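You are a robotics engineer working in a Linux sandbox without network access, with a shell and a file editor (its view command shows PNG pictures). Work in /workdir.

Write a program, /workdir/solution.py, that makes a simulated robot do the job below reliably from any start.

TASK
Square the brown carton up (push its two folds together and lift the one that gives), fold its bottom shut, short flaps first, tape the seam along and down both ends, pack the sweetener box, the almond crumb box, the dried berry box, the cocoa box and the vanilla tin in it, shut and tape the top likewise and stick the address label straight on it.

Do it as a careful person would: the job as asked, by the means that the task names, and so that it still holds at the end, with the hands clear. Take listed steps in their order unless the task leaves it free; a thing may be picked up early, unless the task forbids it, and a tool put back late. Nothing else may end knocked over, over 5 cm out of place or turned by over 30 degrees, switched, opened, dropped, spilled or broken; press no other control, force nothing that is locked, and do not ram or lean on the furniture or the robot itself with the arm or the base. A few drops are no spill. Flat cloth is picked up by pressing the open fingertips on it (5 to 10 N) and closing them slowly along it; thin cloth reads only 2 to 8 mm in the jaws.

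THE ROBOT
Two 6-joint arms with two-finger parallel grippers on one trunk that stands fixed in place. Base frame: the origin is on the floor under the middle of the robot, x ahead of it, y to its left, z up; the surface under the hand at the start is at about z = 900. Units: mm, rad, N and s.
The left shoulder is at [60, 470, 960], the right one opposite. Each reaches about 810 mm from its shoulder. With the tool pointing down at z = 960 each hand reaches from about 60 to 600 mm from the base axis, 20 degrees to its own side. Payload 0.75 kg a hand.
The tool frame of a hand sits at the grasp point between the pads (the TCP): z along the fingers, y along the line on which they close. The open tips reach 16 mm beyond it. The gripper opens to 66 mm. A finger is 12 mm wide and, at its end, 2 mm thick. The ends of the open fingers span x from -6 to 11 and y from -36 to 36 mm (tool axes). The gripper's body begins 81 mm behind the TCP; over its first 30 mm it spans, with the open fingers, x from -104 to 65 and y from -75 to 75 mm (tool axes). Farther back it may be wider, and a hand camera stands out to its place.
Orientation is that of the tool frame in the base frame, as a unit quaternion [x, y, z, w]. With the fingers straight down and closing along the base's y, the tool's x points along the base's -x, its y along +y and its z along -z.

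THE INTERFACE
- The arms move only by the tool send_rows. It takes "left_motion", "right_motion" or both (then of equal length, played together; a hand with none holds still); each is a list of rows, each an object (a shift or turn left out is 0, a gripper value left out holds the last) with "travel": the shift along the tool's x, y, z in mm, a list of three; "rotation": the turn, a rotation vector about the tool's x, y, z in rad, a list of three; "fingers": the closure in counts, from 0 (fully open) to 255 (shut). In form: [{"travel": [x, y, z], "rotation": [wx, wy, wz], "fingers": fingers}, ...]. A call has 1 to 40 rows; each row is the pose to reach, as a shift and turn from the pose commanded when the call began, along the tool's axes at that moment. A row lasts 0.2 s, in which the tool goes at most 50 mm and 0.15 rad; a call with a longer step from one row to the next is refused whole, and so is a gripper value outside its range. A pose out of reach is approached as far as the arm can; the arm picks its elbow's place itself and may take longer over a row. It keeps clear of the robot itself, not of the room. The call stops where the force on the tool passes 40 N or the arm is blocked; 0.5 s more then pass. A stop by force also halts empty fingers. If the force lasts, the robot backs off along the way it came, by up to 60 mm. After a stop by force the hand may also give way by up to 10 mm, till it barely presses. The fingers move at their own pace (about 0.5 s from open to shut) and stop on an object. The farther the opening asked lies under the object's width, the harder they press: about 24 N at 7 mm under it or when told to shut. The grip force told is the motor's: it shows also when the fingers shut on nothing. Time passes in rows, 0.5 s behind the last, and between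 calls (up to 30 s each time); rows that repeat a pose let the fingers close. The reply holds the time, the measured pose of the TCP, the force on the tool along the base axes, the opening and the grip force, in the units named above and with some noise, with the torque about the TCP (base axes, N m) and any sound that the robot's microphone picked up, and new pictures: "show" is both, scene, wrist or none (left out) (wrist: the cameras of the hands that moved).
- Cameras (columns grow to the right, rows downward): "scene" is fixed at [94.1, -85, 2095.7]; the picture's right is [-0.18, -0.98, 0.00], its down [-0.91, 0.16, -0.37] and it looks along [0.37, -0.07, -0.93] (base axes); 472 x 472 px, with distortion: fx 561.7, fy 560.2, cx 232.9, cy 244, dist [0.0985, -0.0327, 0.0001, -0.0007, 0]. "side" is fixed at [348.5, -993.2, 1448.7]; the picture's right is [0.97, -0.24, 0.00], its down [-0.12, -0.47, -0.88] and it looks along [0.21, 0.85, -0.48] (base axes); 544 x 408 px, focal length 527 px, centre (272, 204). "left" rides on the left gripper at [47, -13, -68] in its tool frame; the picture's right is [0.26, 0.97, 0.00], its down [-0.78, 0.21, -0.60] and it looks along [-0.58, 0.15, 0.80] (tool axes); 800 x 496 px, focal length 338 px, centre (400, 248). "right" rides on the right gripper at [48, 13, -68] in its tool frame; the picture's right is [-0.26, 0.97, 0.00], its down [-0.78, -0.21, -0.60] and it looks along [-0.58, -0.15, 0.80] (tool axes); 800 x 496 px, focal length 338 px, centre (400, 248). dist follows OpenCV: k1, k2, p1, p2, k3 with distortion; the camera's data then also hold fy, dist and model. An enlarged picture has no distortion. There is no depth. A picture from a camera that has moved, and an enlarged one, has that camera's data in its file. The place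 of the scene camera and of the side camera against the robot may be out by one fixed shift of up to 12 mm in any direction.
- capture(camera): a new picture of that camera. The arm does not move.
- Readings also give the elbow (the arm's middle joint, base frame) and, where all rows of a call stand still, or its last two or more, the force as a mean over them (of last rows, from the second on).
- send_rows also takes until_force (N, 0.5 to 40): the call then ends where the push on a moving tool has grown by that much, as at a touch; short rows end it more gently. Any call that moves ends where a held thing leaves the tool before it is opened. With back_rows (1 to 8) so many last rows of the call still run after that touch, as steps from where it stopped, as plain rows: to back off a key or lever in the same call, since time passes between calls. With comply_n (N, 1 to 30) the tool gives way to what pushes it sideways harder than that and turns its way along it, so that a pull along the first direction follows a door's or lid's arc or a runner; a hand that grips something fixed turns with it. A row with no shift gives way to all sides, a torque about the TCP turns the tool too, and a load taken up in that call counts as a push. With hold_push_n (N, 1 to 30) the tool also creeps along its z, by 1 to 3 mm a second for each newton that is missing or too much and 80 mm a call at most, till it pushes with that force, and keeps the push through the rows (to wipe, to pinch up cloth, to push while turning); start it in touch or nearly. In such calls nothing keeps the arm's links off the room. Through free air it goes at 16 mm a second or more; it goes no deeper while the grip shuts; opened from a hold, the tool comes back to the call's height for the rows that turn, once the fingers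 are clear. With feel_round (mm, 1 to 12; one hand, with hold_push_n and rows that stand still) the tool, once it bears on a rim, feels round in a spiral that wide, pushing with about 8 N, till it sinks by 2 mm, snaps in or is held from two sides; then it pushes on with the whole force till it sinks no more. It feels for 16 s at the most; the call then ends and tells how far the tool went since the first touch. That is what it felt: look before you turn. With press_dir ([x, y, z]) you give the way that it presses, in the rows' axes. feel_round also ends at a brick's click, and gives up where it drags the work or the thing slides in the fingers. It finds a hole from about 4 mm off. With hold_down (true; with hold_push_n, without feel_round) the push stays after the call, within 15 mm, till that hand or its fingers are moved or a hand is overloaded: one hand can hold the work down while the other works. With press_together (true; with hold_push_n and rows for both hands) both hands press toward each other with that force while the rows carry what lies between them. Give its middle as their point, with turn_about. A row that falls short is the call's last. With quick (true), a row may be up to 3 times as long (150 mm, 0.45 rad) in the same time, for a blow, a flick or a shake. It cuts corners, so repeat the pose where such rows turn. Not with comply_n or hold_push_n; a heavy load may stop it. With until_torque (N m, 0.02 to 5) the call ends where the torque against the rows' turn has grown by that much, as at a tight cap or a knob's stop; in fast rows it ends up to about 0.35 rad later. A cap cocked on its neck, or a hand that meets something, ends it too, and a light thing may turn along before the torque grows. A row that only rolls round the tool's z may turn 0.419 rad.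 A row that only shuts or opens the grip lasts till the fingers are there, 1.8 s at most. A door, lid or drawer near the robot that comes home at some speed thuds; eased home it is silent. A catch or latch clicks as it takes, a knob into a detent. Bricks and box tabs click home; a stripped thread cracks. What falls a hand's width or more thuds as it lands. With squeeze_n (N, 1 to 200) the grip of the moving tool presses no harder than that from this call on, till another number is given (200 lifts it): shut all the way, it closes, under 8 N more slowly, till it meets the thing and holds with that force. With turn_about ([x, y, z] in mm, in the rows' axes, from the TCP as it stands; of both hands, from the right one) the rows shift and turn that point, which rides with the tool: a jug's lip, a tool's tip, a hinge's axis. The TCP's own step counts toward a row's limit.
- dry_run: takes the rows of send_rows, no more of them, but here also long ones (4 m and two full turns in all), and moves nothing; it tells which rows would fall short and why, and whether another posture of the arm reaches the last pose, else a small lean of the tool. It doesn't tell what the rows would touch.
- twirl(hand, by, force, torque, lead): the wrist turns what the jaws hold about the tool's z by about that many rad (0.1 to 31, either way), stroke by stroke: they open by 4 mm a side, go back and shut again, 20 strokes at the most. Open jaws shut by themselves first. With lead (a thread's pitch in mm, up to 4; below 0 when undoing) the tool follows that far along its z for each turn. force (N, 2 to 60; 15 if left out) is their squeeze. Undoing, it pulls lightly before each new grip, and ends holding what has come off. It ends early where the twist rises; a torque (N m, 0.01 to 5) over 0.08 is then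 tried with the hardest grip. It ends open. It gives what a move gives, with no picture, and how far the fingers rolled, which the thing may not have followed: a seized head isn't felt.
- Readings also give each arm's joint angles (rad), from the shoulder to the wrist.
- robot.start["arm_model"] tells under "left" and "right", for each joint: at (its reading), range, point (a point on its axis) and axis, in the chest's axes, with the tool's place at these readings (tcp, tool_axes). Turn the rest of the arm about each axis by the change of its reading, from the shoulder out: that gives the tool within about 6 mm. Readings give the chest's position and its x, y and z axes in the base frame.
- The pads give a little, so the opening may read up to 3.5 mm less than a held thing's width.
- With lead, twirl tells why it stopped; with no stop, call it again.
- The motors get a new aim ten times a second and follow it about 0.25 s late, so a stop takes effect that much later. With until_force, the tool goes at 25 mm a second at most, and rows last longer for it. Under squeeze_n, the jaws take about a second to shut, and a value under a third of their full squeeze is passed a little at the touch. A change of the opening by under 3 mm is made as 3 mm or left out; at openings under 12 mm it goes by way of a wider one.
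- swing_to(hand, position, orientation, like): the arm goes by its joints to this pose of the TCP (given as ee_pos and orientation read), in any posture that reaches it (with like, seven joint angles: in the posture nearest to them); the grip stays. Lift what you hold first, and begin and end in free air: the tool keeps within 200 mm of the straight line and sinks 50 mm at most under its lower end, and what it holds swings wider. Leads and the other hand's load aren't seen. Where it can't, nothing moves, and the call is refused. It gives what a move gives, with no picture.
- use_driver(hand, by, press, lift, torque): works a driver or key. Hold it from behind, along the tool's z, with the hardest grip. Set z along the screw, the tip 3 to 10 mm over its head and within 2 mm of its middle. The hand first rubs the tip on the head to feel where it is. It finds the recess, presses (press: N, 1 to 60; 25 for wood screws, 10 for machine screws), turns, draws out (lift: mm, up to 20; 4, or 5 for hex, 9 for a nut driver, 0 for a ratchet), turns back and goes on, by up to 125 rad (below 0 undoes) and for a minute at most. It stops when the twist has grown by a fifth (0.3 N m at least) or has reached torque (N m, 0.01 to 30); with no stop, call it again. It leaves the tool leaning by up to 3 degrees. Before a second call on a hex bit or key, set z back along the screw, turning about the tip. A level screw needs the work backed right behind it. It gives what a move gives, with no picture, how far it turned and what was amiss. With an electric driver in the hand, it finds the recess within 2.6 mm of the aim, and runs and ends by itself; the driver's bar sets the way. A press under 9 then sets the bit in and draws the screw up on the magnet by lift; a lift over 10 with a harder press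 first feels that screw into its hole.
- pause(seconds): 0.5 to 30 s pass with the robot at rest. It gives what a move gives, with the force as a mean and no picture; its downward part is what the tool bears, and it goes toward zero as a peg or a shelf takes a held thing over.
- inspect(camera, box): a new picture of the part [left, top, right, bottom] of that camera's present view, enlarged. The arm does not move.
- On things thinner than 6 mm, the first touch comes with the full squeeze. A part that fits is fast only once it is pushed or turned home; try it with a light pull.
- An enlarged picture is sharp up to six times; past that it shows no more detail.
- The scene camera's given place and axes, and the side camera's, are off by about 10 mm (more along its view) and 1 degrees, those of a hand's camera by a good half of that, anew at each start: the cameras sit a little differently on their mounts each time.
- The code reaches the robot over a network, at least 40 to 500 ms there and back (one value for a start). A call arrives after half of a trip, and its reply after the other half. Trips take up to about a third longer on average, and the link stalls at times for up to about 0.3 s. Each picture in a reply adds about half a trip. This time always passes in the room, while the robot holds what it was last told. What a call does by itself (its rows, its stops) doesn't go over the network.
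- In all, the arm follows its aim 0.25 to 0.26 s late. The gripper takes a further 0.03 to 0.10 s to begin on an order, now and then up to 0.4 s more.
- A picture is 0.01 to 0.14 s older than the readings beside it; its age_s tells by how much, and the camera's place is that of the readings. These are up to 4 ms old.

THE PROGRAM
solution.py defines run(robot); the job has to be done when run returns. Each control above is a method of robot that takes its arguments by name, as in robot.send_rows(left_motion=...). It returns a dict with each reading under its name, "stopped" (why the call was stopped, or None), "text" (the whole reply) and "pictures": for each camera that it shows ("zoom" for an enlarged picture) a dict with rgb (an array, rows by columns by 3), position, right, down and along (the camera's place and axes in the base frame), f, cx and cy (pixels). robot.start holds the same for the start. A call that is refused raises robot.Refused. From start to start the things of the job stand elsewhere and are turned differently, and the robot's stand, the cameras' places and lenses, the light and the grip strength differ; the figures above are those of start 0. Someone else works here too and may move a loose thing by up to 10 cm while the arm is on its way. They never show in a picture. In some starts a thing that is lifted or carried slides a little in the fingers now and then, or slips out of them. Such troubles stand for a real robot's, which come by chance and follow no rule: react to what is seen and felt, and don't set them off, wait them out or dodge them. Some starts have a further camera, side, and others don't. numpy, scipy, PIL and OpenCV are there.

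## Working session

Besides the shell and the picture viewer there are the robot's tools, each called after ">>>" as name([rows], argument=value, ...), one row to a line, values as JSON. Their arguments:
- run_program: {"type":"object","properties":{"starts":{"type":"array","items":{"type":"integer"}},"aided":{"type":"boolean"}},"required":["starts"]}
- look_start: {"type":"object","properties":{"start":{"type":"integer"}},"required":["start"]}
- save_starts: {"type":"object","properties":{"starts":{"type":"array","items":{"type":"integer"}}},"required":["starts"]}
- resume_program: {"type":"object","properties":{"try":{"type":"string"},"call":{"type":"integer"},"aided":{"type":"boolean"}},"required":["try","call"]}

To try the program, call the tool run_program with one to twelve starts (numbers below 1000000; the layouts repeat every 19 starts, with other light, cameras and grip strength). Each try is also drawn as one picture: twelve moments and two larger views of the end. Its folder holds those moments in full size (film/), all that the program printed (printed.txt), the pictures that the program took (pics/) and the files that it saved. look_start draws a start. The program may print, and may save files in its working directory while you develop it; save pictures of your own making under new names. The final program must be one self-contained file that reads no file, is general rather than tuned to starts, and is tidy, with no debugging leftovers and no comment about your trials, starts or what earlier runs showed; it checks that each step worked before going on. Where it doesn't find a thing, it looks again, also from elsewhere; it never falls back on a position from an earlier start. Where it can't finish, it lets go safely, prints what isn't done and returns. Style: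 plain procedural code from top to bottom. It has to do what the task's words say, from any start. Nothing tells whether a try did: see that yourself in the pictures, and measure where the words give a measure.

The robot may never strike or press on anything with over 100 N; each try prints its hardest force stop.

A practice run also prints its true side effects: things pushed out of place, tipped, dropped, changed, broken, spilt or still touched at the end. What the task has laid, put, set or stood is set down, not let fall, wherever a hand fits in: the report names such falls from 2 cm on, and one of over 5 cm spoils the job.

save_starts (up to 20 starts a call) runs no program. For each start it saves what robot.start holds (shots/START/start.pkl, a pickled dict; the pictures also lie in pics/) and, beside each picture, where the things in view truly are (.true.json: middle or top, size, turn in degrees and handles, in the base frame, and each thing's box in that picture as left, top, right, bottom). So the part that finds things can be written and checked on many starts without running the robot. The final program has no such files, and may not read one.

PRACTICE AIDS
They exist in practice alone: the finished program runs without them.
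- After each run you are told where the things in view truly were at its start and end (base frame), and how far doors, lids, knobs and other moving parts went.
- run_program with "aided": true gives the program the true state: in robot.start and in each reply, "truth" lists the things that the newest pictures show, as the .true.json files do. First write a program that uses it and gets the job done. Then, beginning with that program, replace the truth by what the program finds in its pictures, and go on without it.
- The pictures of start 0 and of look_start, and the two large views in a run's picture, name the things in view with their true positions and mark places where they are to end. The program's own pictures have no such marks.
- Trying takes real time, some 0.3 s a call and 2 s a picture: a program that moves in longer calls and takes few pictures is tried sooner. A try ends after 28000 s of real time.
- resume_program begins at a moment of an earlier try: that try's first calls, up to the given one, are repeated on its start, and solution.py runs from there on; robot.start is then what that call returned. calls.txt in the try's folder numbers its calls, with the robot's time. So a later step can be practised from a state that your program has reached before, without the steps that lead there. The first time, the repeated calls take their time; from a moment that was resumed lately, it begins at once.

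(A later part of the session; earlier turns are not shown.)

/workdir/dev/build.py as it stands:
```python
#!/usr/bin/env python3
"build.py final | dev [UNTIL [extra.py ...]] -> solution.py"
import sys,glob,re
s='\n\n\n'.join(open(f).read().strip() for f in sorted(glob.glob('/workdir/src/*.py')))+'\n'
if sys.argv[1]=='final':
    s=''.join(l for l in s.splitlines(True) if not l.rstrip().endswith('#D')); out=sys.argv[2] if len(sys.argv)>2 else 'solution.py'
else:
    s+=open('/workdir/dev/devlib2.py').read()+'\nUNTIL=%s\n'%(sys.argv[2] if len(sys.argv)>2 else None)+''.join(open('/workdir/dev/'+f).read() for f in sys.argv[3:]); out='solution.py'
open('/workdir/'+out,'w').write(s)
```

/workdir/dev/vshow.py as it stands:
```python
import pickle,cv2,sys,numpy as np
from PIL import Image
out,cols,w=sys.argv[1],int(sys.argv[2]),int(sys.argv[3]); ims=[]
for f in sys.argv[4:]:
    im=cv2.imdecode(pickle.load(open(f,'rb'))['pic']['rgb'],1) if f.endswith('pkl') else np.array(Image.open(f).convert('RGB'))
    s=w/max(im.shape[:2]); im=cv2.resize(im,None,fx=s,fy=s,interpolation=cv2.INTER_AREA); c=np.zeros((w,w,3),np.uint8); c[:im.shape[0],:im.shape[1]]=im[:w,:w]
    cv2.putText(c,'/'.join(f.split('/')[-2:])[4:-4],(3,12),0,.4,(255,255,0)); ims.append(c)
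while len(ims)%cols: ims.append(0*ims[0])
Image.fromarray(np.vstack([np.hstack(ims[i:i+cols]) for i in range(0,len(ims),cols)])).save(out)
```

```bash
cd /workdir; python3 dev/build.py final; cp solution.py dev/final_v3.py; python3 - <<'E'
import ast, builtins, importlib.util
src=open('solution.py').read()
spec=importlib.util.spec_from_file_location('s','solution.py'); m=importlib.util.module_from_spec(spec); spec.loader.exec_module(m)
import symtable
bad=set()
def walk(t):
    for s in t.get_symbols():
        if s.is_global() and s.is_referenced() and not hasattr(m,s.get_name()) and not hasattr(builtins,s.get_name()): bad.add(s.get_name())
    for c in t.get_children(): walk(c)
walk(symtable.symtable(src,'s','exec')); print('undefined:',bad, 'lines',src.count('\n'))
E
grep -c "#D" solution.py; grep -n "open(\|truth\|dev_\|pickle" solution.py | head; diff dev/final_v1.py solution.py
```

```text
undefined: {'t', 'k', 'a', 'b'} lines 2467
0
342a343
>         S['in doubt'].add(h)
447a449,457
> def take_bearings(hand):
>     """Works out from its readings what a free arm was last told, as a stop may leave that in doubt."""
>     wait(0.5)
>     arm, q = S[hand], as_read(hand)[2]
>     told = q - sag(hand, q) + FRICTION * arm['slack'] + give(hand, q, arm['weight'] * UP, arm['centre'])
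>     arm['sent'] = forward(hand, told)[:2]
>     S['in doubt'].discard(hand)
> 
> 
449a460,463
>     for h in SHOULDER:
>         askew = np.degrees(norm(rotvec(where(h)[1].T @ goal(h)[1])))
>         if norm(goal(h)[0] - PARK[h][0]) < 1 and (h in S['in doubt'] or norm(lag(h)) > 11 or askew > 3):
>             take_bearings(h)
1128c1142,1143
<         return find_carton(view, (level(centre, TABLE), S['carton'][1]), end, angles, low, np.minimum(high, 93), min(reach, 160))
---
>         expected = level(centre, TABLE), S['carton'][1]
>         return find_carton(view, expected, end, angles, low, np.minimum(high, 93), min(reach, 160))
1768c1783,1786
<     """Wedges the top's short flaps down with the open right hand, while the left bends the far flap over them."""
---
>     """Wedges the top's short flaps down with the open right hand, while the left bends the far flap over them.
> 
>     The flaps can catch the wedge like barbs, so the fingers shut before they are drawn out.
>     """
1786a1805,1806
>     jaws('right', 14)
>     move(speed=10, right=(gap + 5 * UP, R))
1986,1988c2006,2008
< def roll_down_left_end(lid):
<     """Rolls off the lid's edge, feels for the end wall, and rolls up to the edge and down again."""
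<     on_lid = roll_on_lid(lid, 87, -14, 0)
---
> def roll_off_lid(lid, bare):
>     """Rolls on until the roller drops off the left edge, and goes back if the last part isn't heard to take tape."""
>     before, on_lid = rips(), roll_on_lid(lid, 87, -14, 0)
1993c2013,2021
<             break
---
>             return
>         for across in (8, -8):
>             if rips() == before and SEAM[-1] in bare and along < 125:
>                 for place in (along - 28, along - 2):
>                     roll_on_lid(lid, place, -14, 0, across, 1.3)
> 
> 
> def roll_down_left_end(lid):
>     """Feels for the left end wall, and rolls up to the edge and down again."""
2065a2094
>         roll_off_lid(lid, bare)
2219c2248,2249
<             picks.append((abs(grip[0]) / 2 - grip[1] / 6 - grip[2] / 7 + abs(grip[3]) / 3 - min(room, 14), hand, way, grip))
---
>             awkward = abs(grip[0]) / 2 - grip[1] / 6 - grip[2] / 7 + abs(grip[3]) / 3
>             picks.append((awkward - min(room, 14), hand, way, grip))
2241c2271,2272
<     if still_there(frame, find_item_ahead(name, look_by_hand(hand), frame), (27, 11)):
---
>     tried = still_there(frame, find_item_ahead(name, look_by_hand(hand), frame), (27, 11))
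>     if tried:
2253a2285,2286
>     if tried:
>         take_bearings(hand)
2418c2451
<     S.update({'robot': robot, 'read': dict(robot.start), 'heard': [], 'left undone': []})
---
>     S.update({'robot': robot, 'read': dict(robot.start), 'heard': [], 'left undone': [], 'in doubt': set()})
```

```bash
cd /workdir; python3 - <<'E'
import builtins, importlib.util, symtable, dis, types
for f in ('dev/final_v1.py','solution.py'):
    src=open(f).read()
    spec=importlib.util.spec_from_file_location('s',f); m=importlib.util.module_from_spec(spec); spec.loader.exec_module(m)
    bad=set()
    def walk(c):
        for i in dis.get_instructions(c):
            if i.opname in('LOAD_GLOBAL','LOAD_NAME') and not hasattr(m,i.argval) and not hasattr(builtins,i.argval): bad.add((c.co_name,i.argval))
        for k in c.co_consts:
            if isinstance(k,types.CodeType): walk(k)
    walk(compile(src,'s','exec')); print(f,bad)
E
```

```text
dev/final_v1.py set()
solution.py set()
```

>>> run_program(starts=[91,92,93,94,95,96,97,98,99,100], aided=false)

```text
start 91: the program ran to its end; ended at 873 s after 351 calls; force stops 0; side effects: none; picture: runs/095_start91/film.png
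truly, at the start (base frame, mm): brown carton middle [474.0, -295.0, 902.0], turned -90.0 degrees; sweetener box middle [560.0, 20.0, 932.0], turned -90.0 degrees; brown carton inside top [432.0, -295.0, 976.0], turned -90.0 degrees; almond crumb box middle [560.0, -60.0, 932.0], turned -90.0 degrees; dried berry box middle [385.0, 75.0, 931.0], turned -90.0 degrees; cocoa box middle [385.0, 165.0, 931.0], turned -90.0 degrees; vanilla tin middle [400.0, -20.0, 934.0], turned -90.0 degrees; address label middle [521.0, 150.0, 989.0], turned -90.0 degrees; brown carton left bottom flap middle [393.0, -262.0, 908.0], turned to 0.0 degrees (shut 90.0, open 0.0); brown carton front bottom flap middle [389.0, -295.0, 902.0], turned to 0.0 degrees (shut 90.0, open 0.0); brown carton left wall middle [474.0, -262.0, 908.0], turned to 2.0 degrees (shut 90.0, open 0.0); beater middle [656.0, 659.0, 1045.0], turned 1.0 degrees; brown carton left top flap middle [556.0, -262.0, 908.0], turned to 0.0 degrees (shut 90.0, open 0.0); brown carton back bottom flap middle [389.0, -440.0, 911.0], turned to 0.0 degrees (shut 90.0, open 0.0); brown carton front top flap middle [560.0, -295.0, 902.0], turned to 0.0 degrees (shut 90.0, open 0.0); pastry board middle [470.0, 65.0, 907.0], turned -90.0 degrees
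truly, at the end (base frame, mm): brown carton middle [437.0, -291.0, 950.0], turned -47.0 degrees; sweetener box middle [567.0, 39.0, 932.0], turned -87.0 degrees; brown carton inside top [383.0, -341.0, 908.0], turned -47.0 degrees; almond crumb box middle [570.0, -41.0, 932.0], turned -88.0 degrees; dried berry box middle [389.0, 87.0, 931.0], turned -87.0 degrees; cocoa box middle [385.0, 177.0, 931.0], turned -87.0 degrees; vanilla tin middle [408.0, -8.0, 934.0], turned -88.0 degrees; address label middle [522.0, 168.0, 989.0], turned -88.0 degrees; brown carton back top flap middle [310.0, -402.0, 1029.0], turned to -32.6 degrees (shut 90.0, open 0.0); brown carton back wall middle [325.0, -389.0, 950.0], turned to 88.4 degrees (shut 90.0, open 0.0); brown carton right top flap middle [453.0, -418.0, 1031.0], turned to 0.2 degrees (shut 90.0, open 0.0); brown carton left top flap middle [308.0, -261.0, 1031.0], turned to -0.7 degrees (shut 90.0, open 0.0); brown carton back bottom flap middle [352.0, -364.0, 902.0], turned to 90.0 degrees (shut 90.0, open 0.0); brown carton right wall middle [453.0, -418.0, 950.0], turned to 91.6 degrees (shut 90.0, open 0.0); brown carton left wall middle [309.0, -261.0, 950.0], turned to 91.6 degrees (shut 90.0, open 0.0); brown carton right bottom flap middle [429.0, -390.0, 906.0], turned to 89.8 degrees (shut 90.0, open 0.0)
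truly, parts that move: brown carton left bottom flap turns from 90 (shut) to 0 (open) degrees: 0 at the start, -1.1 to 147.9 on the way, 89.8 at the end; brown carton front bottom flap turns from 90 (shut) to 0 (open) degrees: 0 at the start, -0.1 to 90.4 on the way, 90.1 at the end; brown carton left wall turns from 90 (shut) to 0 (open) degrees: 2 at the start, 2 to 135 on the way, 91.6 at the end; brown carton left top flap turns from 90 (shut) to 0 (open) degrees: 0 at the start, -1 to 0 on the way, -0.7 at the end; brown carton back bottom flap turns from 90 (shut) to 0 (open) degrees: 0 at the start, -27.6 to 90.4 on the way, 90 at the end; brown carton front top flap turns from 90 (shut) to 0 (open) degrees: 0 at the start, -62.4 to 2.5 on the way, -34.5 at the end; brown carton right bottom flap turns from 90 (shut) to 0 (open) degrees: -0 at the start, -0.4 to 153 on the way, 89.8 at the end; brown carton right wall turns from 90 (shut) to 0 (open) degrees: 2 at the start, 2 to 91.6 on the way, 91.6 at the end
Stopped: the sweetener box is out of reach.
Not done: pack the sweetener box, pack the almond crumb box, pack the dried berry box, pack the cocoa box, pack the vanilla tin, fold the top shut, tape the top, stick the label on

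start 92: the program ran to its end; ended at 2314 s after 1049 calls; force stops 0; side effects: none; picture: runs/095_start92/film.png
truly, at the start (base frame, mm): brown carton middle [474.0, -195.0, 902.0], turned -90.0 degrees; sweetener box middle [560.0, 120.0, 932.0], turned -90.0 degrees; brown carton inside top [432.0, -195.0, 976.0], turned -90.0 degrees; almond crumb box middle [560.0, 40.0, 932.0], turned -90.0 degrees; dried berry box middle [385.0, 175.0, 931.0], turned -90.0 degrees; cocoa box middle [385.0, 265.0, 931.0], turned -90.0 degrees; vanilla tin middle [400.0, 80.0, 934.0], turned -90.0 degrees; address label middle [521.0, 250.0, 989.0], turned -90.0 degrees; brown carton left bottom flap middle [393.0, -162.0, 908.0], turned to 0.0 degrees (shut 90.0, open 0.0); brown carton front bottom flap middle [389.0, -195.0, 902.0], turned to 0.0 degrees (shut 90.0, open 0.0); brown carton left wall middle [474.0, -162.0, 908.0], turned to 2.0 degrees (shut 90.0, open 0.0); brown carton back bottom flap middle [389.0, -340.0, 911.0], turned to 0.0 degrees (shut 90.0, open 0.0); brown carton right bottom flap middle [393.0, -373.0, 904.0], turned to -0.0 degrees (shut 90.0, open 0.0); brown carton back wall middle [474.0, -340.0, 911.0], turned to 178.0 degrees (shut 90.0, open 0.0); brown carton left top flap middle [556.0, -162.0, 908.0], turned to 0.0 degrees (shut 90.0, open 0.0); brown carton front top flap middle [560.0, -195.0, 902.0], turned to 0.0 degrees (shut 90.0, open 0.0)
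truly, at the end (base frame, mm): brown carton middle [474.0, -154.0, 950.0], turned -43.0 degrees; sweetener box middle [484.0, -215.0, 925.0], turned -138.0 degrees; brown carton inside top [423.0, -208.0, 908.0], turned -43.0 degrees; almond crumb box middle [402.0, -146.0, 925.0], turned 46.0 degrees; dried berry box middle [445.0, -268.0, 924.0], turned -135.0 degrees; cocoa box middle [348.0, -184.0, 924.0], turned 48.0 degrees; vanilla tin middle [397.0, -233.0, 923.0], turned -71.0 degrees; address label middle [411.0, -197.0, 1000.0], turned -132.0 degrees; red tape gun middle [472.0, -537.0, 929.0], turned 3.0 degrees; brown carton back wall middle [373.0, -262.0, 950.0], turned to 90.1 degrees (shut 90.0, open 0.0); brown carton back top flap middle [398.0, -235.0, 998.0], turned to 89.8 degrees (shut 90.0, open 0.0); brown carton right top flap middle [474.0, -256.0, 994.0], turned to 89.9 degrees (shut 90.0, open 0.0)
truly, parts that move: brown carton left bottom flap turns from 90 (shut) to 0 (open) degrees: 0 at the start, -0.2 to 147.9 on the way, 89.7 at the end; brown carton front bottom flap turns from 90 (shut) to 0 (open) degrees: 0 at the start, -2.2 to 90.4 on the way, 90 at the end; brown carton left wall turns from 90 (shut) to 0 (open) degrees: 2 at the start, 2 to 135 on the way, 89.9 at the end; brown carton back bottom flap turns from 90 (shut) to 0 (open) degrees: 0 at the start, -28.4 to 90.4 on the way, 90 at the end; brown carton right bottom flap turns from 90 (shut) to 0 (open) degrees: -0 at the start, -0.1 to 151.9 on the way, 89.7 at the end; brown carton back wall turns from 90 (shut) to 0 (open) degrees: 178 at the start, 45 to 178 on the way, 90.1 at the end; brown carton left top flap turns from 90 (shut) to 0 (open) degrees: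 0 at the start, -0.8 to 131.2 on the way, 89.9 at the end; brown carton front top flap turns from 90 (shut) to 0 (open) degrees: 0 at the start, -57.4 to 90.4 on the way, 90.2 at the end
Taping was broken off: the tape gun is caught
Taping was broken off: the tape gun is caught
The carton is packed, taped and labelled.

start 93: the program ran to its end; ended at 1890 s after 836 calls; force stops 0; side effects: none; picture: runs/095_start93/film.png
truly, at the start (base frame, mm): brown carton middle [474.0, -295.0, 902.0], turned -90.0 degrees; sweetener box middle [560.0, 20.0, 932.0], turned -90.0 degrees; brown carton inside top [432.0, -295.0, 976.0], turned -90.0 degrees; almond crumb box middle [560.0, -60.0, 932.0], turned -90.0 degrees; dried berry box middle [385.0, 75.0, 931.0], turned -90.0 degrees; cocoa box middle [385.0, 165.0, 931.0], turned -90.0 degrees; vanilla tin middle [400.0, -20.0, 934.0], turned -90.0 degrees; address label middle [521.0, 150.0, 989.0], turned -90.0 degrees; brown carton left bottom flap middle [393.0, -262.0, 908.0], turned to 0.0 degrees (shut 90.0, open 0.0); brown carton front bottom flap middle [389.0, -295.0, 902.0], turned to 0.0 degrees (shut 90.0, open 0.0); brown carton left wall middle [474.0, -262.0, 908.0], turned to 2.0 degrees (shut 90.0, open 0.0); brown carton left top flap middle [556.0, -262.0, 908.0], turned to 0.0 degrees (shut 90.0, open 0.0); brown carton back bottom flap middle [389.0, -440.0, 911.0], turned to 0.0 degrees (shut 90.0, open 0.0); brown carton front top flap middle [560.0, -295.0, 902.0], turned to 0.0 degrees (shut 90.0, open 0.0); brown carton right bottom flap middle [393.0, -473.0, 904.0], turned to -0.0 degrees (shut 90.0, open 0.0); pastry board middle [470.0, 65.0, 907.0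], turned -90.0 degrees
truly, at the end (base frame, mm): brown carton middle [443.0, -189.0, 950.0], turned -51.0 degrees; sweetener box middle [442.0, -250.0, 925.0], turned -141.0 degrees; brown carton inside top [385.0, -236.0, 908.0], turned -51.0 degrees; almond crumb box middle [379.0, -177.0, 925.0], turned 43.0 degrees; dried berry box middle [399.0, -303.0, 924.0], turned -137.0 degrees; cocoa box middle [322.0, -214.0, 924.0], turned 43.0 degrees; vanilla tin middle [365.0, -256.0, 923.0], turned -5.0 degrees; address label middle [380.0, -228.0, 1000.0], turned -141.0 degrees; brown carton back wall middle [327.0, -282.0, 950.0], turned to 89.7 degrees (shut 90.0, open 0.0); brown carton back top flap middle [356.0, -259.0, 998.0], turned to 90.1 degrees (shut 90.0, open 0.0); brown carton right top flap middle [429.0, -290.0, 994.0], turned to 90.0 degrees (shut 90.0, open 0.0); red tape gun middle [477.0, -649.0, 929.0], turned 2.0 degrees; brown carton right wall middle [452.0, -319.0, 950.0], turned to 90.3 degrees (shut 90.0, open 0.0); brown carton back bottom flap middle [356.0, -259.0, 902.0], turned to 90.0 degrees (shut 90.0, open 0.0); brown carton left top flap middle [341.0, -181.0, 994.0], turned to 90.0 degrees (shut 90.0, open 0.0); brown carton right bottom flap middle [429.0, -290.0, 905.0], turned to 89.7 degrees (shut 90.0, open 0.0)
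truly, parts that move: brown carton left bottom flap turns from 90 (shut) to 0 (open) degrees: 0 at the start, -0.9 to 150.1 on the way, 89.7 at the end; brown carton front bottom flap turns from 90 (shut) to 0 (open) degrees: 0 at the start, -4.7 to 90.6 on the way, 90 at the end; brown carton left wall turns from 90 (shut) to 0 (open) degrees: 2 at the start, 2 to 135 on the way, 90.3 at the end; brown carton left top flap turns from 90 (shut) to 0 (open) degrees: 0 at the start, -1.1 to 132.8 on the way, 90 at the end; brown carton back bottom flap turns from 90 (shut) to 0 (open) degrees: 0 at the start, -32.5 to 90.5 on the way, 90 at the end; brown carton front top flap turns from 90 (shut) to 0 (open) degrees: 0 at the start, -63.7 to 90.4 on the way, 90.3 at the end; brown carton right bottom flap turns from 90 (shut) to 0 (open) degrees: -0 at the start, -0.2 to 150.1 on the way, 89.7 at the end; brown carton right wall turns from 90 (shut) to 0 (open) degrees: 2 at the start, 2 to 91.6 on the way, 90.3 at the end
Taping was broken off: the tape gun is caught
The carton is packed, taped and labelled.

start 94: the program ran to its end; ended at 1811 s after 854 calls; force stops 0; side effects: none; picture: runs/095_start94/film.png
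truly, at the start (base frame, mm): brown carton middle [474.0, -195.0, 902.0], turned -90.0 degrees; sweetener box middle [560.0, 120.0, 932.0], turned -90.0 degrees; brown carton inside top [432.0, -195.0, 976.0], turned -90.0 degrees; almond crumb box middle [560.0, 40.0, 932.0], turned -90.0 degrees; dried berry box middle [385.0, 175.0, 931.0], turned -90.0 degrees; cocoa box middle [385.0, 265.0, 931.0], turned -90.0 degrees; vanilla tin middle [400.0, 80.0, 934.0], turned -90.0 degrees; address label middle [521.0, 250.0, 989.0], turned -90.0 degrees; brown carton left bottom flap middle [393.0, -162.0, 908.0], turned to 0.0 degrees (shut 90.0, open 0.0); brown carton front bottom flap middle [389.0, -195.0, 902.0], turned to 0.0 degrees (shut 90.0, open 0.0); brown carton left wall middle [474.0, -162.0, 908.0], turned to 2.0 degrees (shut 90.0, open 0.0); brown carton back bottom flap middle [389.0, -340.0, 911.0], turned to 0.0 degrees (shut 90.0, open 0.0); brown carton left top flap middle [556.0, -162.0, 908.0], turned to 0.0 degrees (shut 90.0, open 0.0); brown carton front top flap middle [560.0, -195.0, 902.0], turned to 0.0 degrees (shut 90.0, open 0.0); brown carton back wall middle [474.0, -340.0, 911.0], turned to 178.0 degrees (shut 90.0, open 0.0); pastry board middle [470.0, 165.0, 907.0], turned -90.0 degrees
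truly, at the end (base frame, mm): brown carton middle [439.0, -143.0, 950.0], turned -50.0 degrees; sweetener box middle [441.0, -211.0, 925.0], turned -145.0 degrees; brown carton inside top [382.0, -191.0, 908.0], turned -50.0 degrees; almond crumb box middle [377.0, -134.0, 925.0], turned 37.0 degrees; dried berry box middle [395.0, -261.0, 924.0], turned -144.0 degrees; cocoa box middle [311.0, -162.0, 924.0], turned 39.0 degrees; vanilla tin middle [358.0, -210.0, 923.0], turned 9.0 degrees; address label middle [378.0, -185.0, 1000.0], turned -139.0 degrees; red tape gun middle [469.0, -549.0, 929.0], turned -2.0 degrees; brown carton back wall middle [326.0, -239.0, 950.0], turned to 90.3 degrees (shut 90.0, open 0.0); brown carton back top flap middle [354.0, -216.0, 998.0], turned to 90.1 degrees (shut 90.0, open 0.0); brown carton right top flap middle [427.0, -245.0, 994.0], turned to 89.9 degrees (shut 90.0, open 0.0); brown carton right wall middle [451.0, -273.0, 950.0], turned to 89.7 degrees (shut 90.0, open 0.0)
truly, parts that move: brown carton left bottom flap turns from 90 (shut) to 0 (open) degrees: 0 at the start, 0 to 145.4 on the way, 89.7 at the end; brown carton front bottom flap turns from 90 (shut) to 0 (open) degrees: 0 at the start, -1 to 90.4 on the way, 90 at the end; brown carton left wall turns from 90 (shut) to 0 (open) degrees: 2 at the start, 2 to 135 on the way, 89.7 at the end; brown carton back bottom flap turns from 90 (shut) to 0 (open) degrees: 0 at the start, -30.3 to 90.4 on the way, 90 at the end; brown carton left top flap turns from 90 (shut) to 0 (open) degrees: 0 at the start, -0.3 to 132.1 on the way, 89.9 at the end; brown carton front top flap turns from 90 (shut) to 0 (open) degrees: 0 at the start, -55.5 to 90.4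 on the way, 90.2 at the end; brown carton back wall turns from 90 (shut) to 0 (open) degrees: 178 at the start, 45 to 178 on the way, 90.3 at the end; kitchen scale tare button slides from 0 (shut) to 2 (open) mm: -0 at the start, -0 to -0 on the way, -0 at the end
The carton is packed, taped and labelled.

start 95: the program ran to its end; ended at 1922 s after 939 calls; force stops 0; side effects: none; picture: runs/095_start95/film.png
truly, at the start (base frame, mm): brown carton middle [514.0, -238.0, 902.0], turned -83.0 degrees; sweetener box middle [610.0, 70.0, 932.0], turned -90.0 degrees; brown carton inside top [473.0, -243.0, 976.0], turned -83.0 degrees; almond crumb box middle [610.0, -10.0, 932.0], turned -90.0 degrees; dried berry box middle [435.0, 125.0, 931.0], turned -90.0 degrees; cocoa box middle [435.0, 215.0, 931.0], turned -90.0 degrees; vanilla tin middle [450.0, 30.0, 934.0], turned -90.0 degrees; address label middle [571.0, 200.0, 989.0], turned -90.0 degrees; brown carton left bottom flap middle [430.0, -215.0, 908.0], turned to 0.0 degrees (shut 90.0, open 0.0); brown carton front bottom flap middle [430.0, -248.0, 902.0], turned to 0.0 degrees (shut 90.0, open 0.0); brown carton left wall middle [511.0, -206.0, 908.0], turned to 2.0 degrees (shut 90.0, open 0.0); brown carton back bottom flap middle [447.0, -392.0, 911.0], turned to 0.0 degrees (shut 90.0, open 0.0); brown carton left top flap middle [591.0, -196.0, 908.0], turned to 0.0 degrees (shut 90.0, open 0.0); pastry board middle [520.0, 115.0, 907.0], turned -90.0 degrees; brown carton front top flap middle [599.0, -228.0, 902.0], turned to 0.0 degrees (shut 90.0, open 0.0); brown carton right bottom flap middle [455.0, -424.0, 904.0], turned to -0.0 degrees (shut 90.0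, open 0.0)
truly, at the end (base frame, mm): brown carton middle [493.0, -150.0, 950.0], turned -52.0 degrees; sweetener box middle [493.0, -214.0, 925.0], turned -142.0 degrees; brown carton inside top [434.0, -195.0, 908.0], turned -52.0 degrees; almond crumb box middle [432.0, -140.0, 925.0], turned 40.0 degrees; dried berry box middle [450.0, -267.0, 924.0], turned -143.0 degrees; cocoa box middle [373.0, -173.0, 924.0], turned 39.0 degrees; vanilla tin middle [411.0, -216.0, 923.0], turned 52.0 degrees; address label middle [426.0, -187.0, 1000.0], turned -142.0 degrees; red tape gun middle [517.0, -570.0, 929.0], turned -3.0 degrees; brown carton back wall middle [376.0, -242.0, 950.0], turned to 90.4 degrees (shut 90.0, open 0.0); brown carton back top flap middle [405.0, -219.0, 998.0], turned to 90.2 degrees (shut 90.0, open 0.0); brown carton right top flap middle [477.0, -251.0, 994.0], turned to 89.9 degrees (shut 90.0, open 0.0)
truly, parts that move: brown carton left bottom flap turns from 90 (shut) to 0 (open) degrees: 0 at the start, -0.5 to 152.4 on the way, 89.7 at the end; brown carton front bottom flap turns from 90 (shut) to 0 (open) degrees: 0 at the start, -1.9 to 90.8 on the way, 90 at the end; brown carton left wall turns from 90 (shut) to 0 (open) degrees: 2 at the start, 2 to 135 on the way, 89.6 at the end; brown carton back bottom flap turns from 90 (shut) to 0 (open) degrees: 0 at the start, -30.7 to 90.7 on the way, 90 at the end; brown carton left top flap turns from 90 (shut) to 0 (open) degrees: 0 at the start, -1.1 to 126.4 on the way, 89.9 at the end; brown carton front top flap turns from 90 (shut) to 0 (open) degrees: 0 at the start, -60.3 to 90.3 on the way, 90.2 at the end; brown carton right bottom flap turns from 90 (shut) to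 0 (open) degrees: -0 at the start, -0 to 148.4 on the way, 89.7 at the end; kitchen scale tare button slides from 0 (shut) to 2 (open) mm: -0 at the start, -0 to -0 on the way, -0 at the end
The carton is packed, taped and labelled.

start 96: the program ran to its end; ended at 1730 s after 804 calls; force stops 0; side effects: none; picture: runs/095_start96/film.png
truly, at the start (base frame, mm): brown carton middle [464.0, -244.0, 902.0], turned -109.0 degrees; sweetener box middle [560.0, 20.0, 932.0], turned -90.0 degrees; brown carton inside top [424.0, -230.0, 976.0], turned -109.0 degrees; almond crumb box middle [560.0, -60.0, 932.0], turned -90.0 degrees; dried berry box middle [385.0, 75.0, 931.0], turned -90.0 degrees; cocoa box middle [385.0, 165.0, 931.0], turned -90.0 degrees; vanilla tin middle [400.0, -20.0, 934.0], turned -90.0 degrees; address label middle [521.0, 150.0, 989.0], turned -90.0 degrees; brown carton front bottom flap middle [383.0, -216.0, 902.0], turned to 0.0 degrees (shut 90.0, open 0.0); brown carton left bottom flap middle [398.0, -187.0, 908.0], turned to 0.0 degrees (shut 90.0, open 0.0); brown carton back bottom flap middle [336.0, -353.0, 911.0], turned to 0.0 degrees (shut 90.0, open 0.0); brown carton left wall middle [474.0, -213.0, 908.0], turned to 2.0 degrees (shut 90.0, open 0.0); brown carton right bottom flap middle [329.0, -385.0, 904.0], turned to -0.0 degrees (shut 90.0, open 0.0); brown carton back wall middle [416.0, -381.0, 911.0], turned to 178.0 degrees (shut 90.0, open 0.0); brown carton left top flap middle [551.0, -240.0, 908.0], turned to 0.0 degrees (shut 90.0, open 0.0); brown carton front top flap middle [544.0, -272.0, 902.0], turned to 0.0 degrees (shut 90.0, open 0.0)
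truly, at the end (base frame, mm): brown carton middle [449.0, -182.0, 950.0], turned -53.0 degrees; sweetener box middle [448.0, -248.0, 925.0], turned -147.0 degrees; brown carton inside top [390.0, -227.0, 908.0], turned -53.0 degrees; almond crumb box middle [387.0, -167.0, 925.0], turned 33.0 degrees; dried berry box middle [401.0, -295.0, 924.0], turned -147.0 degrees; cocoa box middle [322.0, -191.0, 924.0], turned 35.0 degrees; vanilla tin middle [363.0, -244.0, 923.0], turned -9.0 degrees; address label middle [381.0, -217.0, 1000.0], turned -143.0 degrees; red tape gun middle [464.0, -624.0, 929.0], turned 4.0 degrees; brown carton back wall middle [330.0, -271.0, 950.0], turned to 90.2 degrees (shut 90.0, open 0.0); brown carton back top flap middle [360.0, -249.0, 998.0], turned to 90.1 degrees (shut 90.0, open 0.0); brown carton right top flap middle [431.0, -283.0, 994.0], turned to 89.9 degrees (shut 90.0, open 0.0); brown carton right wall middle [453.0, -313.0, 950.0], turned to 89.8 degrees (shut 90.0, open 0.0); brown carton back bottom flap middle [360.0, -249.0, 902.0], turned to 90.0 degrees (shut 90.0, open 0.0); brown carton right bottom flap middle [431.0, -283.0, 905.0], turned to 89.7 degrees (shut 90.0, open 0.0); brown carton left top flap middle [348.0, -171.0, 994.0], turned to 89.9 degrees (shut 90.0, open 0.0)
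truly, parts that move: brown carton front bottom flap turns from 90 (shut) to 0 (open) degrees: 0 at the start, -1.5 to 90.4 on the way, 90 at the end; brown carton left bottom flap turns from 90 (shut) to 0 (open) degrees: 0 at the start, -0.5 to 148.3 on the way, 89.7 at the end; brown carton back bottom flap turns from 90 (shut) to 0 (open) degrees: 0 at the start, -28.4 to 90.4 on the way, 90 at the end; brown carton left wall turns from 90 (shut) to 0 (open) degrees: 2 at the start, 2 to 135 on the way, 89.8 at the end; brown carton right bottom flap turns from 90 (shut) to 0 (open) degrees: -0 at the start, -0.6 to 147.2 on the way, 89.7 at the end; brown carton back wall turns from 90 (shut) to 0 (open) degrees: 178 at the start, 45 to 178 on the way, 90.2 at the end; brown carton left top flap turns from 90 (shut) to 0 (open) degrees: 0 at the start, -0.5 to 132.9 on the way, 89.9 at the end; brown carton front top flap turns from 90 (shut) to 0 (open) degrees: 0 at the start, -61.7 to 90.4 on the way, 90.3 at the end
The carton is packed, taped and labelled.

start 97: the program ran to its end; ended at 914 s after 398 calls; force stops 4, the hardest at 53 N; side effects: none; picture: runs/095_start97/film.png
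truly, at the start (base frame, mm): brown carton middle [493.0, -273.0, 902.0], turned -87.0 degrees; sweetener box middle [560.0, 20.0, 932.0], turned -90.0 degrees; brown carton inside top [451.0, -274.0, 976.0], turned -87.0 degrees; almond crumb box middle [560.0, -60.0, 932.0], turned -90.0 degrees; dried berry box middle [385.0, 75.0, 931.0], turned -90.0 degrees; cocoa box middle [385.0, 165.0, 931.0], turned -90.0 degrees; vanilla tin middle [400.0, -20.0, 934.0], turned -90.0 degrees; address label middle [521.0, 150.0, 989.0], turned -90.0 degrees; brown carton left bottom flap middle [410.0, -244.0, 908.0], turned to 0.0 degrees (shut 90.0, open 0.0); brown carton front bottom flap middle [408.0, -276.0, 902.0], turned to 0.0 degrees (shut 90.0, open 0.0); brown carton left wall middle [491.0, -240.0, 908.0], turned to 2.0 degrees (shut 90.0, open 0.0); beater middle [656.0, 659.0, 1045.0], turned 1.0 degrees; back left ring key middle [644.0, 459.0, 903.0], slid to -0.0 (shut 0.0, open 2.0); front left ring key middle [644.0, 485.0, 903.0], slid to -0.0 (shut 0.0, open 2.0); front right ring key middle [644.0, 433.0, 903.0], slid to -0.0 (shut 0.0, open 2.0); back right ring key middle [644.0, 407.0, 903.0], slid to -0.0 (shut 0.0, open 2.0)
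truly, at the end (base frame, mm): brown carton middle [429.0, -275.0, 903.0], turned -15.0 degrees; sweetener box middle [398.0, -149.0, 922.0], turned -171.0 degrees; brown carton inside top [418.0, -317.0, 976.0], turned -15.0 degrees; almond crumb box middle [562.0, -58.0, 932.0], turned -90.0 degrees; dried berry box middle [386.0, 76.0, 931.0], turned -90.0 degrees; cocoa box middle [385.0, 166.0, 931.0], turned -90.0 degrees; vanilla tin middle [402.0, -19.0, 934.0], turned -90.0 degrees; address label middle [521.0, 152.0, 989.0], turned -90.0 degrees; brown carton left bottom flap middle [350.0, -301.0, 976.0], turned to 89.7 degrees (shut 90.0, open 0.0); brown carton back bottom flap middle [417.0, -324.0, 1013.0], turned to 89.7 degrees (shut 90.0, open 0.0); brown carton back wall middle [430.0, -279.0, 1052.0], turned to 90.8 degrees (shut 90.0, open 0.0); red tape gun middle [457.0, -635.0, 929.0], turned 3.0 degrees; brown carton left wall middle [327.0, -248.0, 977.0], turned to 89.2 degrees (shut 90.0, open 0.0); brown carton front bottom flap middle [416.0, -322.0, 939.0], turned to 90.0 degrees (shut 90.0, open 0.0); brown carton right bottom flap middle [485.0, -338.0, 977.0], turned to 89.7 degrees (shut 90.0, open 0.0)
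truly, parts that move: brown carton left bottom flap turns from 90 (shut) to 0 (open) degrees: 0 at the start, -0.6 to 144.5 on the way, 89.7 at the end; brown carton front bottom flap turns from 90 (shut) to 0 (open) degrees: 0 at the start, -1.9 to 90.5 on the way, 90 at the end; brown carton left wall turns from 90 (shut) to 0 (open) degrees: 2 at the start, 2 to 135 on the way, 89.2 at the end; back left ring key slides from 0 (shut) to 2 (open) mm: -0 at the start, -0 to -0 on the way, -0 at the end; front left ring key slides from 0 (shut) to 2 (open) mm: -0 at the start, -0 to -0 on the way, -0 at the end; front right ring key slides from 0 (shut) to 2 (open) mm: -0 at the start, -0 to -0 on the way, -0 at the end; back right ring key slides from 0 (shut) to 2 (open) mm: -0 at the start, -0 to -0 on the way, -0 at the end; brown carton right bottom flap turns from 90 (shut) to 0 (open) degrees: -0 at the start, -1.4 to 148.5 on the way, 89.7 at the end
Stopped: the arm was stopped.
Not done: pack the sweetener box, pack the almond crumb box, pack the dried berry box, pack the cocoa box, pack the vanilla tin, fold the top shut, tape the top, stick the label on

start 98: the program ran to its end; ended at 1901 s after 929 calls; force stops 0; side effects: none; picture: runs/095_start98/film.png
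truly, at the start (base frame, mm): brown carton middle [523.0, -230.0, 902.0], turned -79.0 degrees; sweetener box middle [610.0, 70.0, 932.0], turned -90.0 degrees; brown carton inside top [482.0, -238.0, 976.0], turned -79.0 degrees; almond crumb box middle [610.0, -10.0, 932.0], turned -90.0 degrees; dried berry box middle [435.0, 125.0, 931.0], turned -90.0 degrees; cocoa box middle [435.0, 215.0, 931.0], turned -90.0 degrees; vanilla tin middle [450.0, 30.0, 934.0], turned -90.0 degrees; address label middle [571.0, 200.0, 989.0], turned -90.0 degrees; brown carton left bottom flap middle [437.0, -214.0, 908.0], turned to 0.0 degrees (shut 90.0, open 0.0); brown carton front bottom flap middle [439.0, -247.0, 902.0], turned to 0.0 degrees (shut 90.0, open 0.0); brown carton left wall middle [516.0, -198.0, 908.0], turned to 2.0 degrees (shut 90.0, open 0.0); brown carton back bottom flap middle [468.0, -389.0, 911.0], turned to 0.0 degrees (shut 90.0, open 0.0); brown carton left top flap middle [596.0, -182.0, 908.0], turned to 0.0 degrees (shut 90.0, open 0.0); brown carton right bottom flap middle [479.0, -420.0, 904.0], turned to -0.0 degrees (shut 90.0, open 0.0); brown carton front top flap middle [606.0, -213.0, 902.0], turned to 0.0 degrees (shut 90.0, open 0.0); brown carton back wall middle [552.0, -372.0, 911.0], turned to 178.0 degrees (shut 90.0, open 0.0)
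truly, at the end (base frame, mm): brown carton middle [496.0, -152.0, 950.0], turned -53.0 degrees; sweetener box middle [498.0, -216.0, 925.0], turned -146.0 degrees; brown carton inside top [437.0, -196.0, 908.0], turned -53.0 degrees; almond crumb box middle [433.0, -139.0, 925.0], turned 34.0 degrees; dried berry box middle [449.0, -262.0, 924.0], turned -147.0 degrees; cocoa box middle [369.0, -162.0, 924.0], turned 35.0 degrees; vanilla tin middle [410.0, -216.0, 923.0], turned -14.0 degrees; address label middle [435.0, -190.0, 1000.0], turned -146.0 degrees; red tape gun middle [515.0, -591.0, 929.0], turned -2.0 degrees; brown carton back wall middle [377.0, -241.0, 950.0], turned to 90.3 degrees (shut 90.0, open 0.0); brown carton back top flap middle [407.0, -219.0, 998.0], turned to 90.2 degrees (shut 90.0, open 0.0)
truly, parts that move: brown carton left bottom flap turns from 90 (shut) to 0 (open) degrees: 0 at the start, 0 to 150.1 on the way, 89.7 at the end; brown carton front bottom flap turns from 90 (shut) to 0 (open) degrees: 0 at the start, -1.1 to 90.4 on the way, 90 at the end; brown carton left wall turns from 90 (shut) to 0 (open) degrees: 2 at the start, 2 to 135 on the way, 89.7 at the end; brown carton back bottom flap turns from 90 (shut) to 0 (open) degrees: 0 at the start, -29.5 to 90.4 on the way, 90 at the end; brown carton left top flap turns from 90 (shut) to 0 (open) degrees: 0 at the start, -0.8 to 131.4 on the way, 90 at the end; brown carton right bottom flap turns from 90 (shut) to 0 (open) degrees: -0 at the start, -0 to 148.8 on the way, 89.7 at the end; brown carton front top flap turns from 90 (shut) to 0 (open) degrees: 0 at the start, -65.2 to 90.3 on the way, 90.3 at the end; brown carton back wall turns from 90 (shut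) to 0 (open) degrees: 178 at the start, 45 to 178 on the way, 90.3 at the end
The carton is packed, taped and labelled.

start 99: the program ran to its end; ended at 2070 s after 883 calls; force stops 0; side effects: none; picture: runs/095_start99/film.png
truly, at the start (base frame, mm): brown carton middle [504.0, -224.0, 902.0], turned -106.0 degrees; sweetener box middle [610.0, 70.0, 932.0], turned -90.0 degrees; brown carton inside top [463.0, -212.0, 976.0], turned -106.0 degrees; almond crumb box middle [610.0, -10.0, 932.0], turned -90.0 degrees; dried berry box middle [435.0, 125.0, 931.0], turned -90.0 degrees; cocoa box middle [435.0, 215.0, 931.0], turned -90.0 degrees; vanilla tin middle [450.0, 30.0, 934.0], turned -90.0 degrees; address label middle [571.0, 200.0, 989.0], turned -90.0 degrees; brown carton left bottom flap middle [435.0, -170.0, 908.0], turned to 0.0 degrees (shut 90.0, open 0.0); brown carton front bottom flap middle [422.0, -200.0, 902.0], turned to 0.0 degrees (shut 90.0, open 0.0); brown carton back bottom flap middle [382.0, -340.0, 911.0], turned to 0.0 degrees (shut 90.0, open 0.0); brown carton left wall middle [513.0, -193.0, 908.0], turned to 2.0 degrees (shut 90.0, open 0.0); brown carton right bottom flap middle [377.0, -372.0, 904.0], turned to -0.0 degrees (shut 90.0, open 0.0); brown carton back wall middle [464.0, -363.0, 911.0], turned to 178.0 degrees (shut 90.0, open 0.0); brown carton right wall middle [455.0, -395.0, 904.0], turned to 2.0 degrees (shut 90.0, open 0.0); brown carton left top flap middle [591.0, -215.0, 908.0], turned to 0.0 degrees (shut 90.0, open 0.0)
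truly, at the end (base frame, mm): brown carton middle [505.0, -141.0, 950.0], turned -51.0 degrees; sweetener box middle [509.0, -203.0, 925.0], turned -143.0 degrees; brown carton inside top [447.0, -188.0, 908.0], turned -51.0 degrees; almond crumb box middle [445.0, -133.0, 925.0], turned 35.0 degrees; dried berry box middle [466.0, -256.0, 924.0], turned -143.0 degrees; cocoa box middle [383.0, -162.0, 924.0], turned 39.0 degrees; vanilla tin middle [423.0, -208.0, 923.0], turned 7.0 degrees; address label middle [440.0, -179.0, 1000.0], turned -143.0 degrees; red tape gun middle [524.0, -568.0, 929.0], turned -2.0 degrees; brown carton back wall middle [390.0, -235.0, 950.0], turned to 90.4 degrees (shut 90.0, open 0.0); brown carton back top flap middle [419.0, -212.0, 998.0], turned to 90.2 degrees (shut 90.0, open 0.0)
truly, parts that move: brown carton left bottom flap turns from 90 (shut) to 0 (open) degrees: 0 at the start, -0.5 to 153.5 on the way, 89.7 at the end; brown carton front bottom flap turns from 90 (shut) to 0 (open) degrees: 0 at the start, -3.2 to 90.4 on the way, 90 at the end; brown carton back bottom flap turns from 90 (shut) to 0 (open) degrees: 0 at the start, -28.8 to 90.4 on the way, 90 at the end; brown carton left wall turns from 90 (shut) to 0 (open) degrees: 2 at the start, 2 to 135 on the way, 89.6 at the end; brown carton right bottom flap turns from 90 (shut) to 0 (open) degrees: -0 at the start, -0 to 151.4 on the way, 89.7 at the end; brown carton back wall turns from 90 (shut) to 0 (open) degrees: 178 at the start, 45 to 178 on the way, 90.4 at the end; brown carton right wall turns from 90 (shut) to 0 (open) degrees: 2 at the start, 2 to 89.8 on the way, 89.6 at the end; brown carton left top flap turns from 90 (shut) to 0 (open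) degrees: 0 at the start, -0.9 to 126.9 on the way, 89.9 at the end
The carton is packed, taped and labelled.

start 100: the program ran to its end; ended at 1785 s after 884 calls; force stops 0; side effects: none; picture: runs/095_start100/film.png
truly, at the start (base frame, mm): brown carton middle [482.0, -299.0, 902.0], turned -89.0 degrees; sweetener box middle [560.0, 20.0, 932.0], turned -90.0 degrees; brown carton inside top [440.0, -300.0, 976.0], turned -89.0 degrees; almond crumb box middle [560.0, -60.0, 932.0], turned -90.0 degrees; dried berry box middle [385.0, 75.0, 931.0], turned -90.0 degrees; cocoa box middle [385.0, 165.0, 931.0], turned -90.0 degrees; vanilla tin middle [400.0, -20.0, 934.0], turned -90.0 degrees; address label middle [521.0, 150.0, 989.0], turned -90.0 degrees; brown carton left bottom flap middle [401.0, -267.0, 908.0], turned to 0.0 degrees (shut 90.0, open 0.0); brown carton front bottom flap middle [397.0, -300.0, 902.0], turned to 0.0 degrees (shut 90.0, open 0.0); beater middle [656.0, 659.0, 1045.0], turned 1.0 degrees; brown carton left wall middle [482.0, -266.0, 908.0], turned to 2.0 degrees (shut 90.0, open 0.0); brown carton back bottom flap middle [399.0, -445.0, 911.0], turned to 0.0 degrees (shut 90.0, open 0.0); brown carton left top flap middle [563.0, -265.0, 908.0], turned to 0.0 degrees (shut 90.0, open 0.0); brown carton right bottom flap middle [404.0, -478.0, 904.0], turned to -0.0 degrees (shut 90.0, open 0.0); steel mixing bowl middle [722.0, 554.0, 973.0], turned -90.0 degrees
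truly, at the end (base frame, mm): brown carton middle [444.0, -183.0, 950.0], turned -54.0 degrees; sweetener box middle [447.0, -255.0, 925.0], turned -148.0 degrees; brown carton inside top [384.0, -227.0, 908.0], turned -54.0 degrees; almond crumb box middle [383.0, -174.0, 925.0], turned 35.0 degrees; dried berry box middle [397.0, -294.0, 924.0], turned -146.0 degrees; cocoa box middle [318.0, -195.0, 924.0], turned 34.0 degrees; address label middle [379.0, -220.0, 1000.0], turned -146.0 degrees; brown carton back wall middle [324.0, -271.0, 950.0], turned to 90.4 degrees (shut 90.0, open 0.0); red tape gun middle [450.0, -660.0, 929.0], turned -2.0 degrees; brown carton back top flap middle [354.0, -249.0, 998.0], turned to 90.2 degrees (shut 90.0, open 0.0); brown carton right top flap middle [424.0, -284.0, 994.0], turned to 90.0 degrees (shut 90.0, open 0.0); brown carton right wall middle [446.0, -314.0, 950.0], turned to 89.6 degrees (shut 90.0, open 0.0); brown carton back bottom flap middle [354.0, -249.0, 902.0], turned to 90.0 degrees (shut 90.0, open 0.0); brown carton right bottom flap middle [424.0, -284.0, 905.0], turned to 89.7 degrees (shut 90.0, open 0.0); brown carton front top flap middle [414.0, -205.0, 998.0], turned to 90.3 degrees (shut 90.0, open 0.0); brown carton left top flap middle [343.0, -170.0, 994.0], turned to 90.0 degrees (shut 90.0, open 0.0)
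truly, parts that move: brown carton left bottom flap turns from 90 (shut) to 0 (open) degrees: 0 at the start, 0 to 147.5 on the way, 89.7 at the end; brown carton front bottom flap turns from 90 (shut) to 0 (open) degrees: 0 at the start, -1.5 to 90.4 on the way, 90 at the end; brown carton left wall turns from 90 (shut) to 0 (open) degrees: 2 at the start, 2 to 135 on the way, 89.6 at the end; brown carton back bottom flap turns from 90 (shut) to 0 (open) degrees: 0 at the start, -32.1 to 90.4 on the way, 90 at the end; brown carton left top flap turns from 90 (shut) to 0 (open) degrees: 0 at the start, -0.7 to 132.8 on the way, 90 at the end; brown carton right bottom flap turns from 90 (shut) to 0 (open) degrees: -0 at the start, -0.4 to 151.1 on the way, 89.7 at the end; brown carton right wall turns from 90 (shut) to 0 (open) degrees: 2 at the start, 2 to 89.7 on the way, 89.6 at the end; brown carton back wall turns from 90 (shut) to 0 (open) degrees: 178 at the start, 45 to 178 on the way, 90.4 at the end
The carton is packed, taped and labelled.
```

```bash
cd /workdir; for s in 92 93 94 95 96 98 99 100; do ls runs/095_start$s/pics/*.png | tail -2 | tr '\n' ' '; echo; done; F=""; for s in 92 93 94 95 96 98 99 100; do F="$F $(ls runs/095_start$s/pics/*zoom*.png | tail -1)"; done; python3 dev/vshow.py pics/m.png 4 420 $F; tail -22 runs/095_start97/calls.txt | cut -c1-220; echo; tail -8 runs/095_start91/calls.txt | cut -c1-200; sed -n '/^def plan_pick/,/^def holds_item/p' solution.py | head -70; sed -n '/^def pack(/,/^# ---/p' solution.py; grep -n "out of reach" solution.py
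```

```text
runs/095_start92/pics/988_right.png runs/095_start92/pics/998_zoom.png 
runs/095_start93/pics/879_zoom.png runs/095_start93/pics/901_zoom.png 
runs/095_start94/pics/897_zoom.png runs/095_start94/pics/919_zoom.png 
runs/095_start95/pics/965_zoom.png runs/095_start95/pics/982_zoom.png 
runs/095_start96/pics/847_zoom.png runs/095_start96/pics/869_zoom.png 
runs/095_start98/pics/971_zoom.png runs/095_start98/pics/993_zoom.png 
runs/095_start99/pics/926_zoom.png runs/095_start99/pics/948_zoom.png 
runs/095_start100/pics/926_zoom.png runs/095_start100/pics/949_zoom.png 
377 873.0 s send_rows
378 873.9 s send_rows
379 874.8 s send_rows
380 875.7 s send_rows
381 876.6 s send_rows
382 877.5 s send_rows
383 878.6 s send_rows
384 879.8 s send_rows
385 881.5 s send_rows
386 888.0 s send_rows
387 888.2 s inspect
388 891.2 s inspect
389 891.8 s inspect
390 897.9 s send_rows
391 899.4 s send_rows
392 901.2 s send_rows
393 903.0 s send_rows
394 904.7 s send_rows
395 905.6 s send_rows
396 908.3 s send_rows
397 912.3 s send_rows
398 913.5 s pause

344 856.4 s send_rows
345 860.3 s send_rows
346 861.5 s send_rows
347 863.1 s send_rows
348 866.7 s send_rows
349 867.0 s inspect
350 870.1 s inspect
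351 873.2 s inspect
def pack(name):
    for attempt in range(8):
        require(attempt < 7, f'the {name} could not be packed')
        carton = see_carton('top', 0, -SPLAY)
        see_board([other for other in ITEMS if other in S])
        if (np.abs(local(carton, S[name][0])[:2]) < (HALF_WIDTH, HALF_LENGTH)).all():
            break
        things = surroundings(name) + carton_blocks(carton, 'top', S['flaps'])
        way = direct_way(name, S[name], things)
        if way is None:
            relay(name, things)
        elif pick('right', name, way, packing_grip(name)) and put_in(name):
            break
    del S[name]


# ---------------------------------------------------------------- the label
328:        if 'out of reach' in reply['text'] and any(norm(as_read(h)[0] - poses[h][end][0]) > 45 for h in paths):
331:            raise Failed('a pose was out of reach')
1847:    raise Failed('the tape gun is out of reach')
2259:    raise Failed(f'the {name} is out of reach')
```

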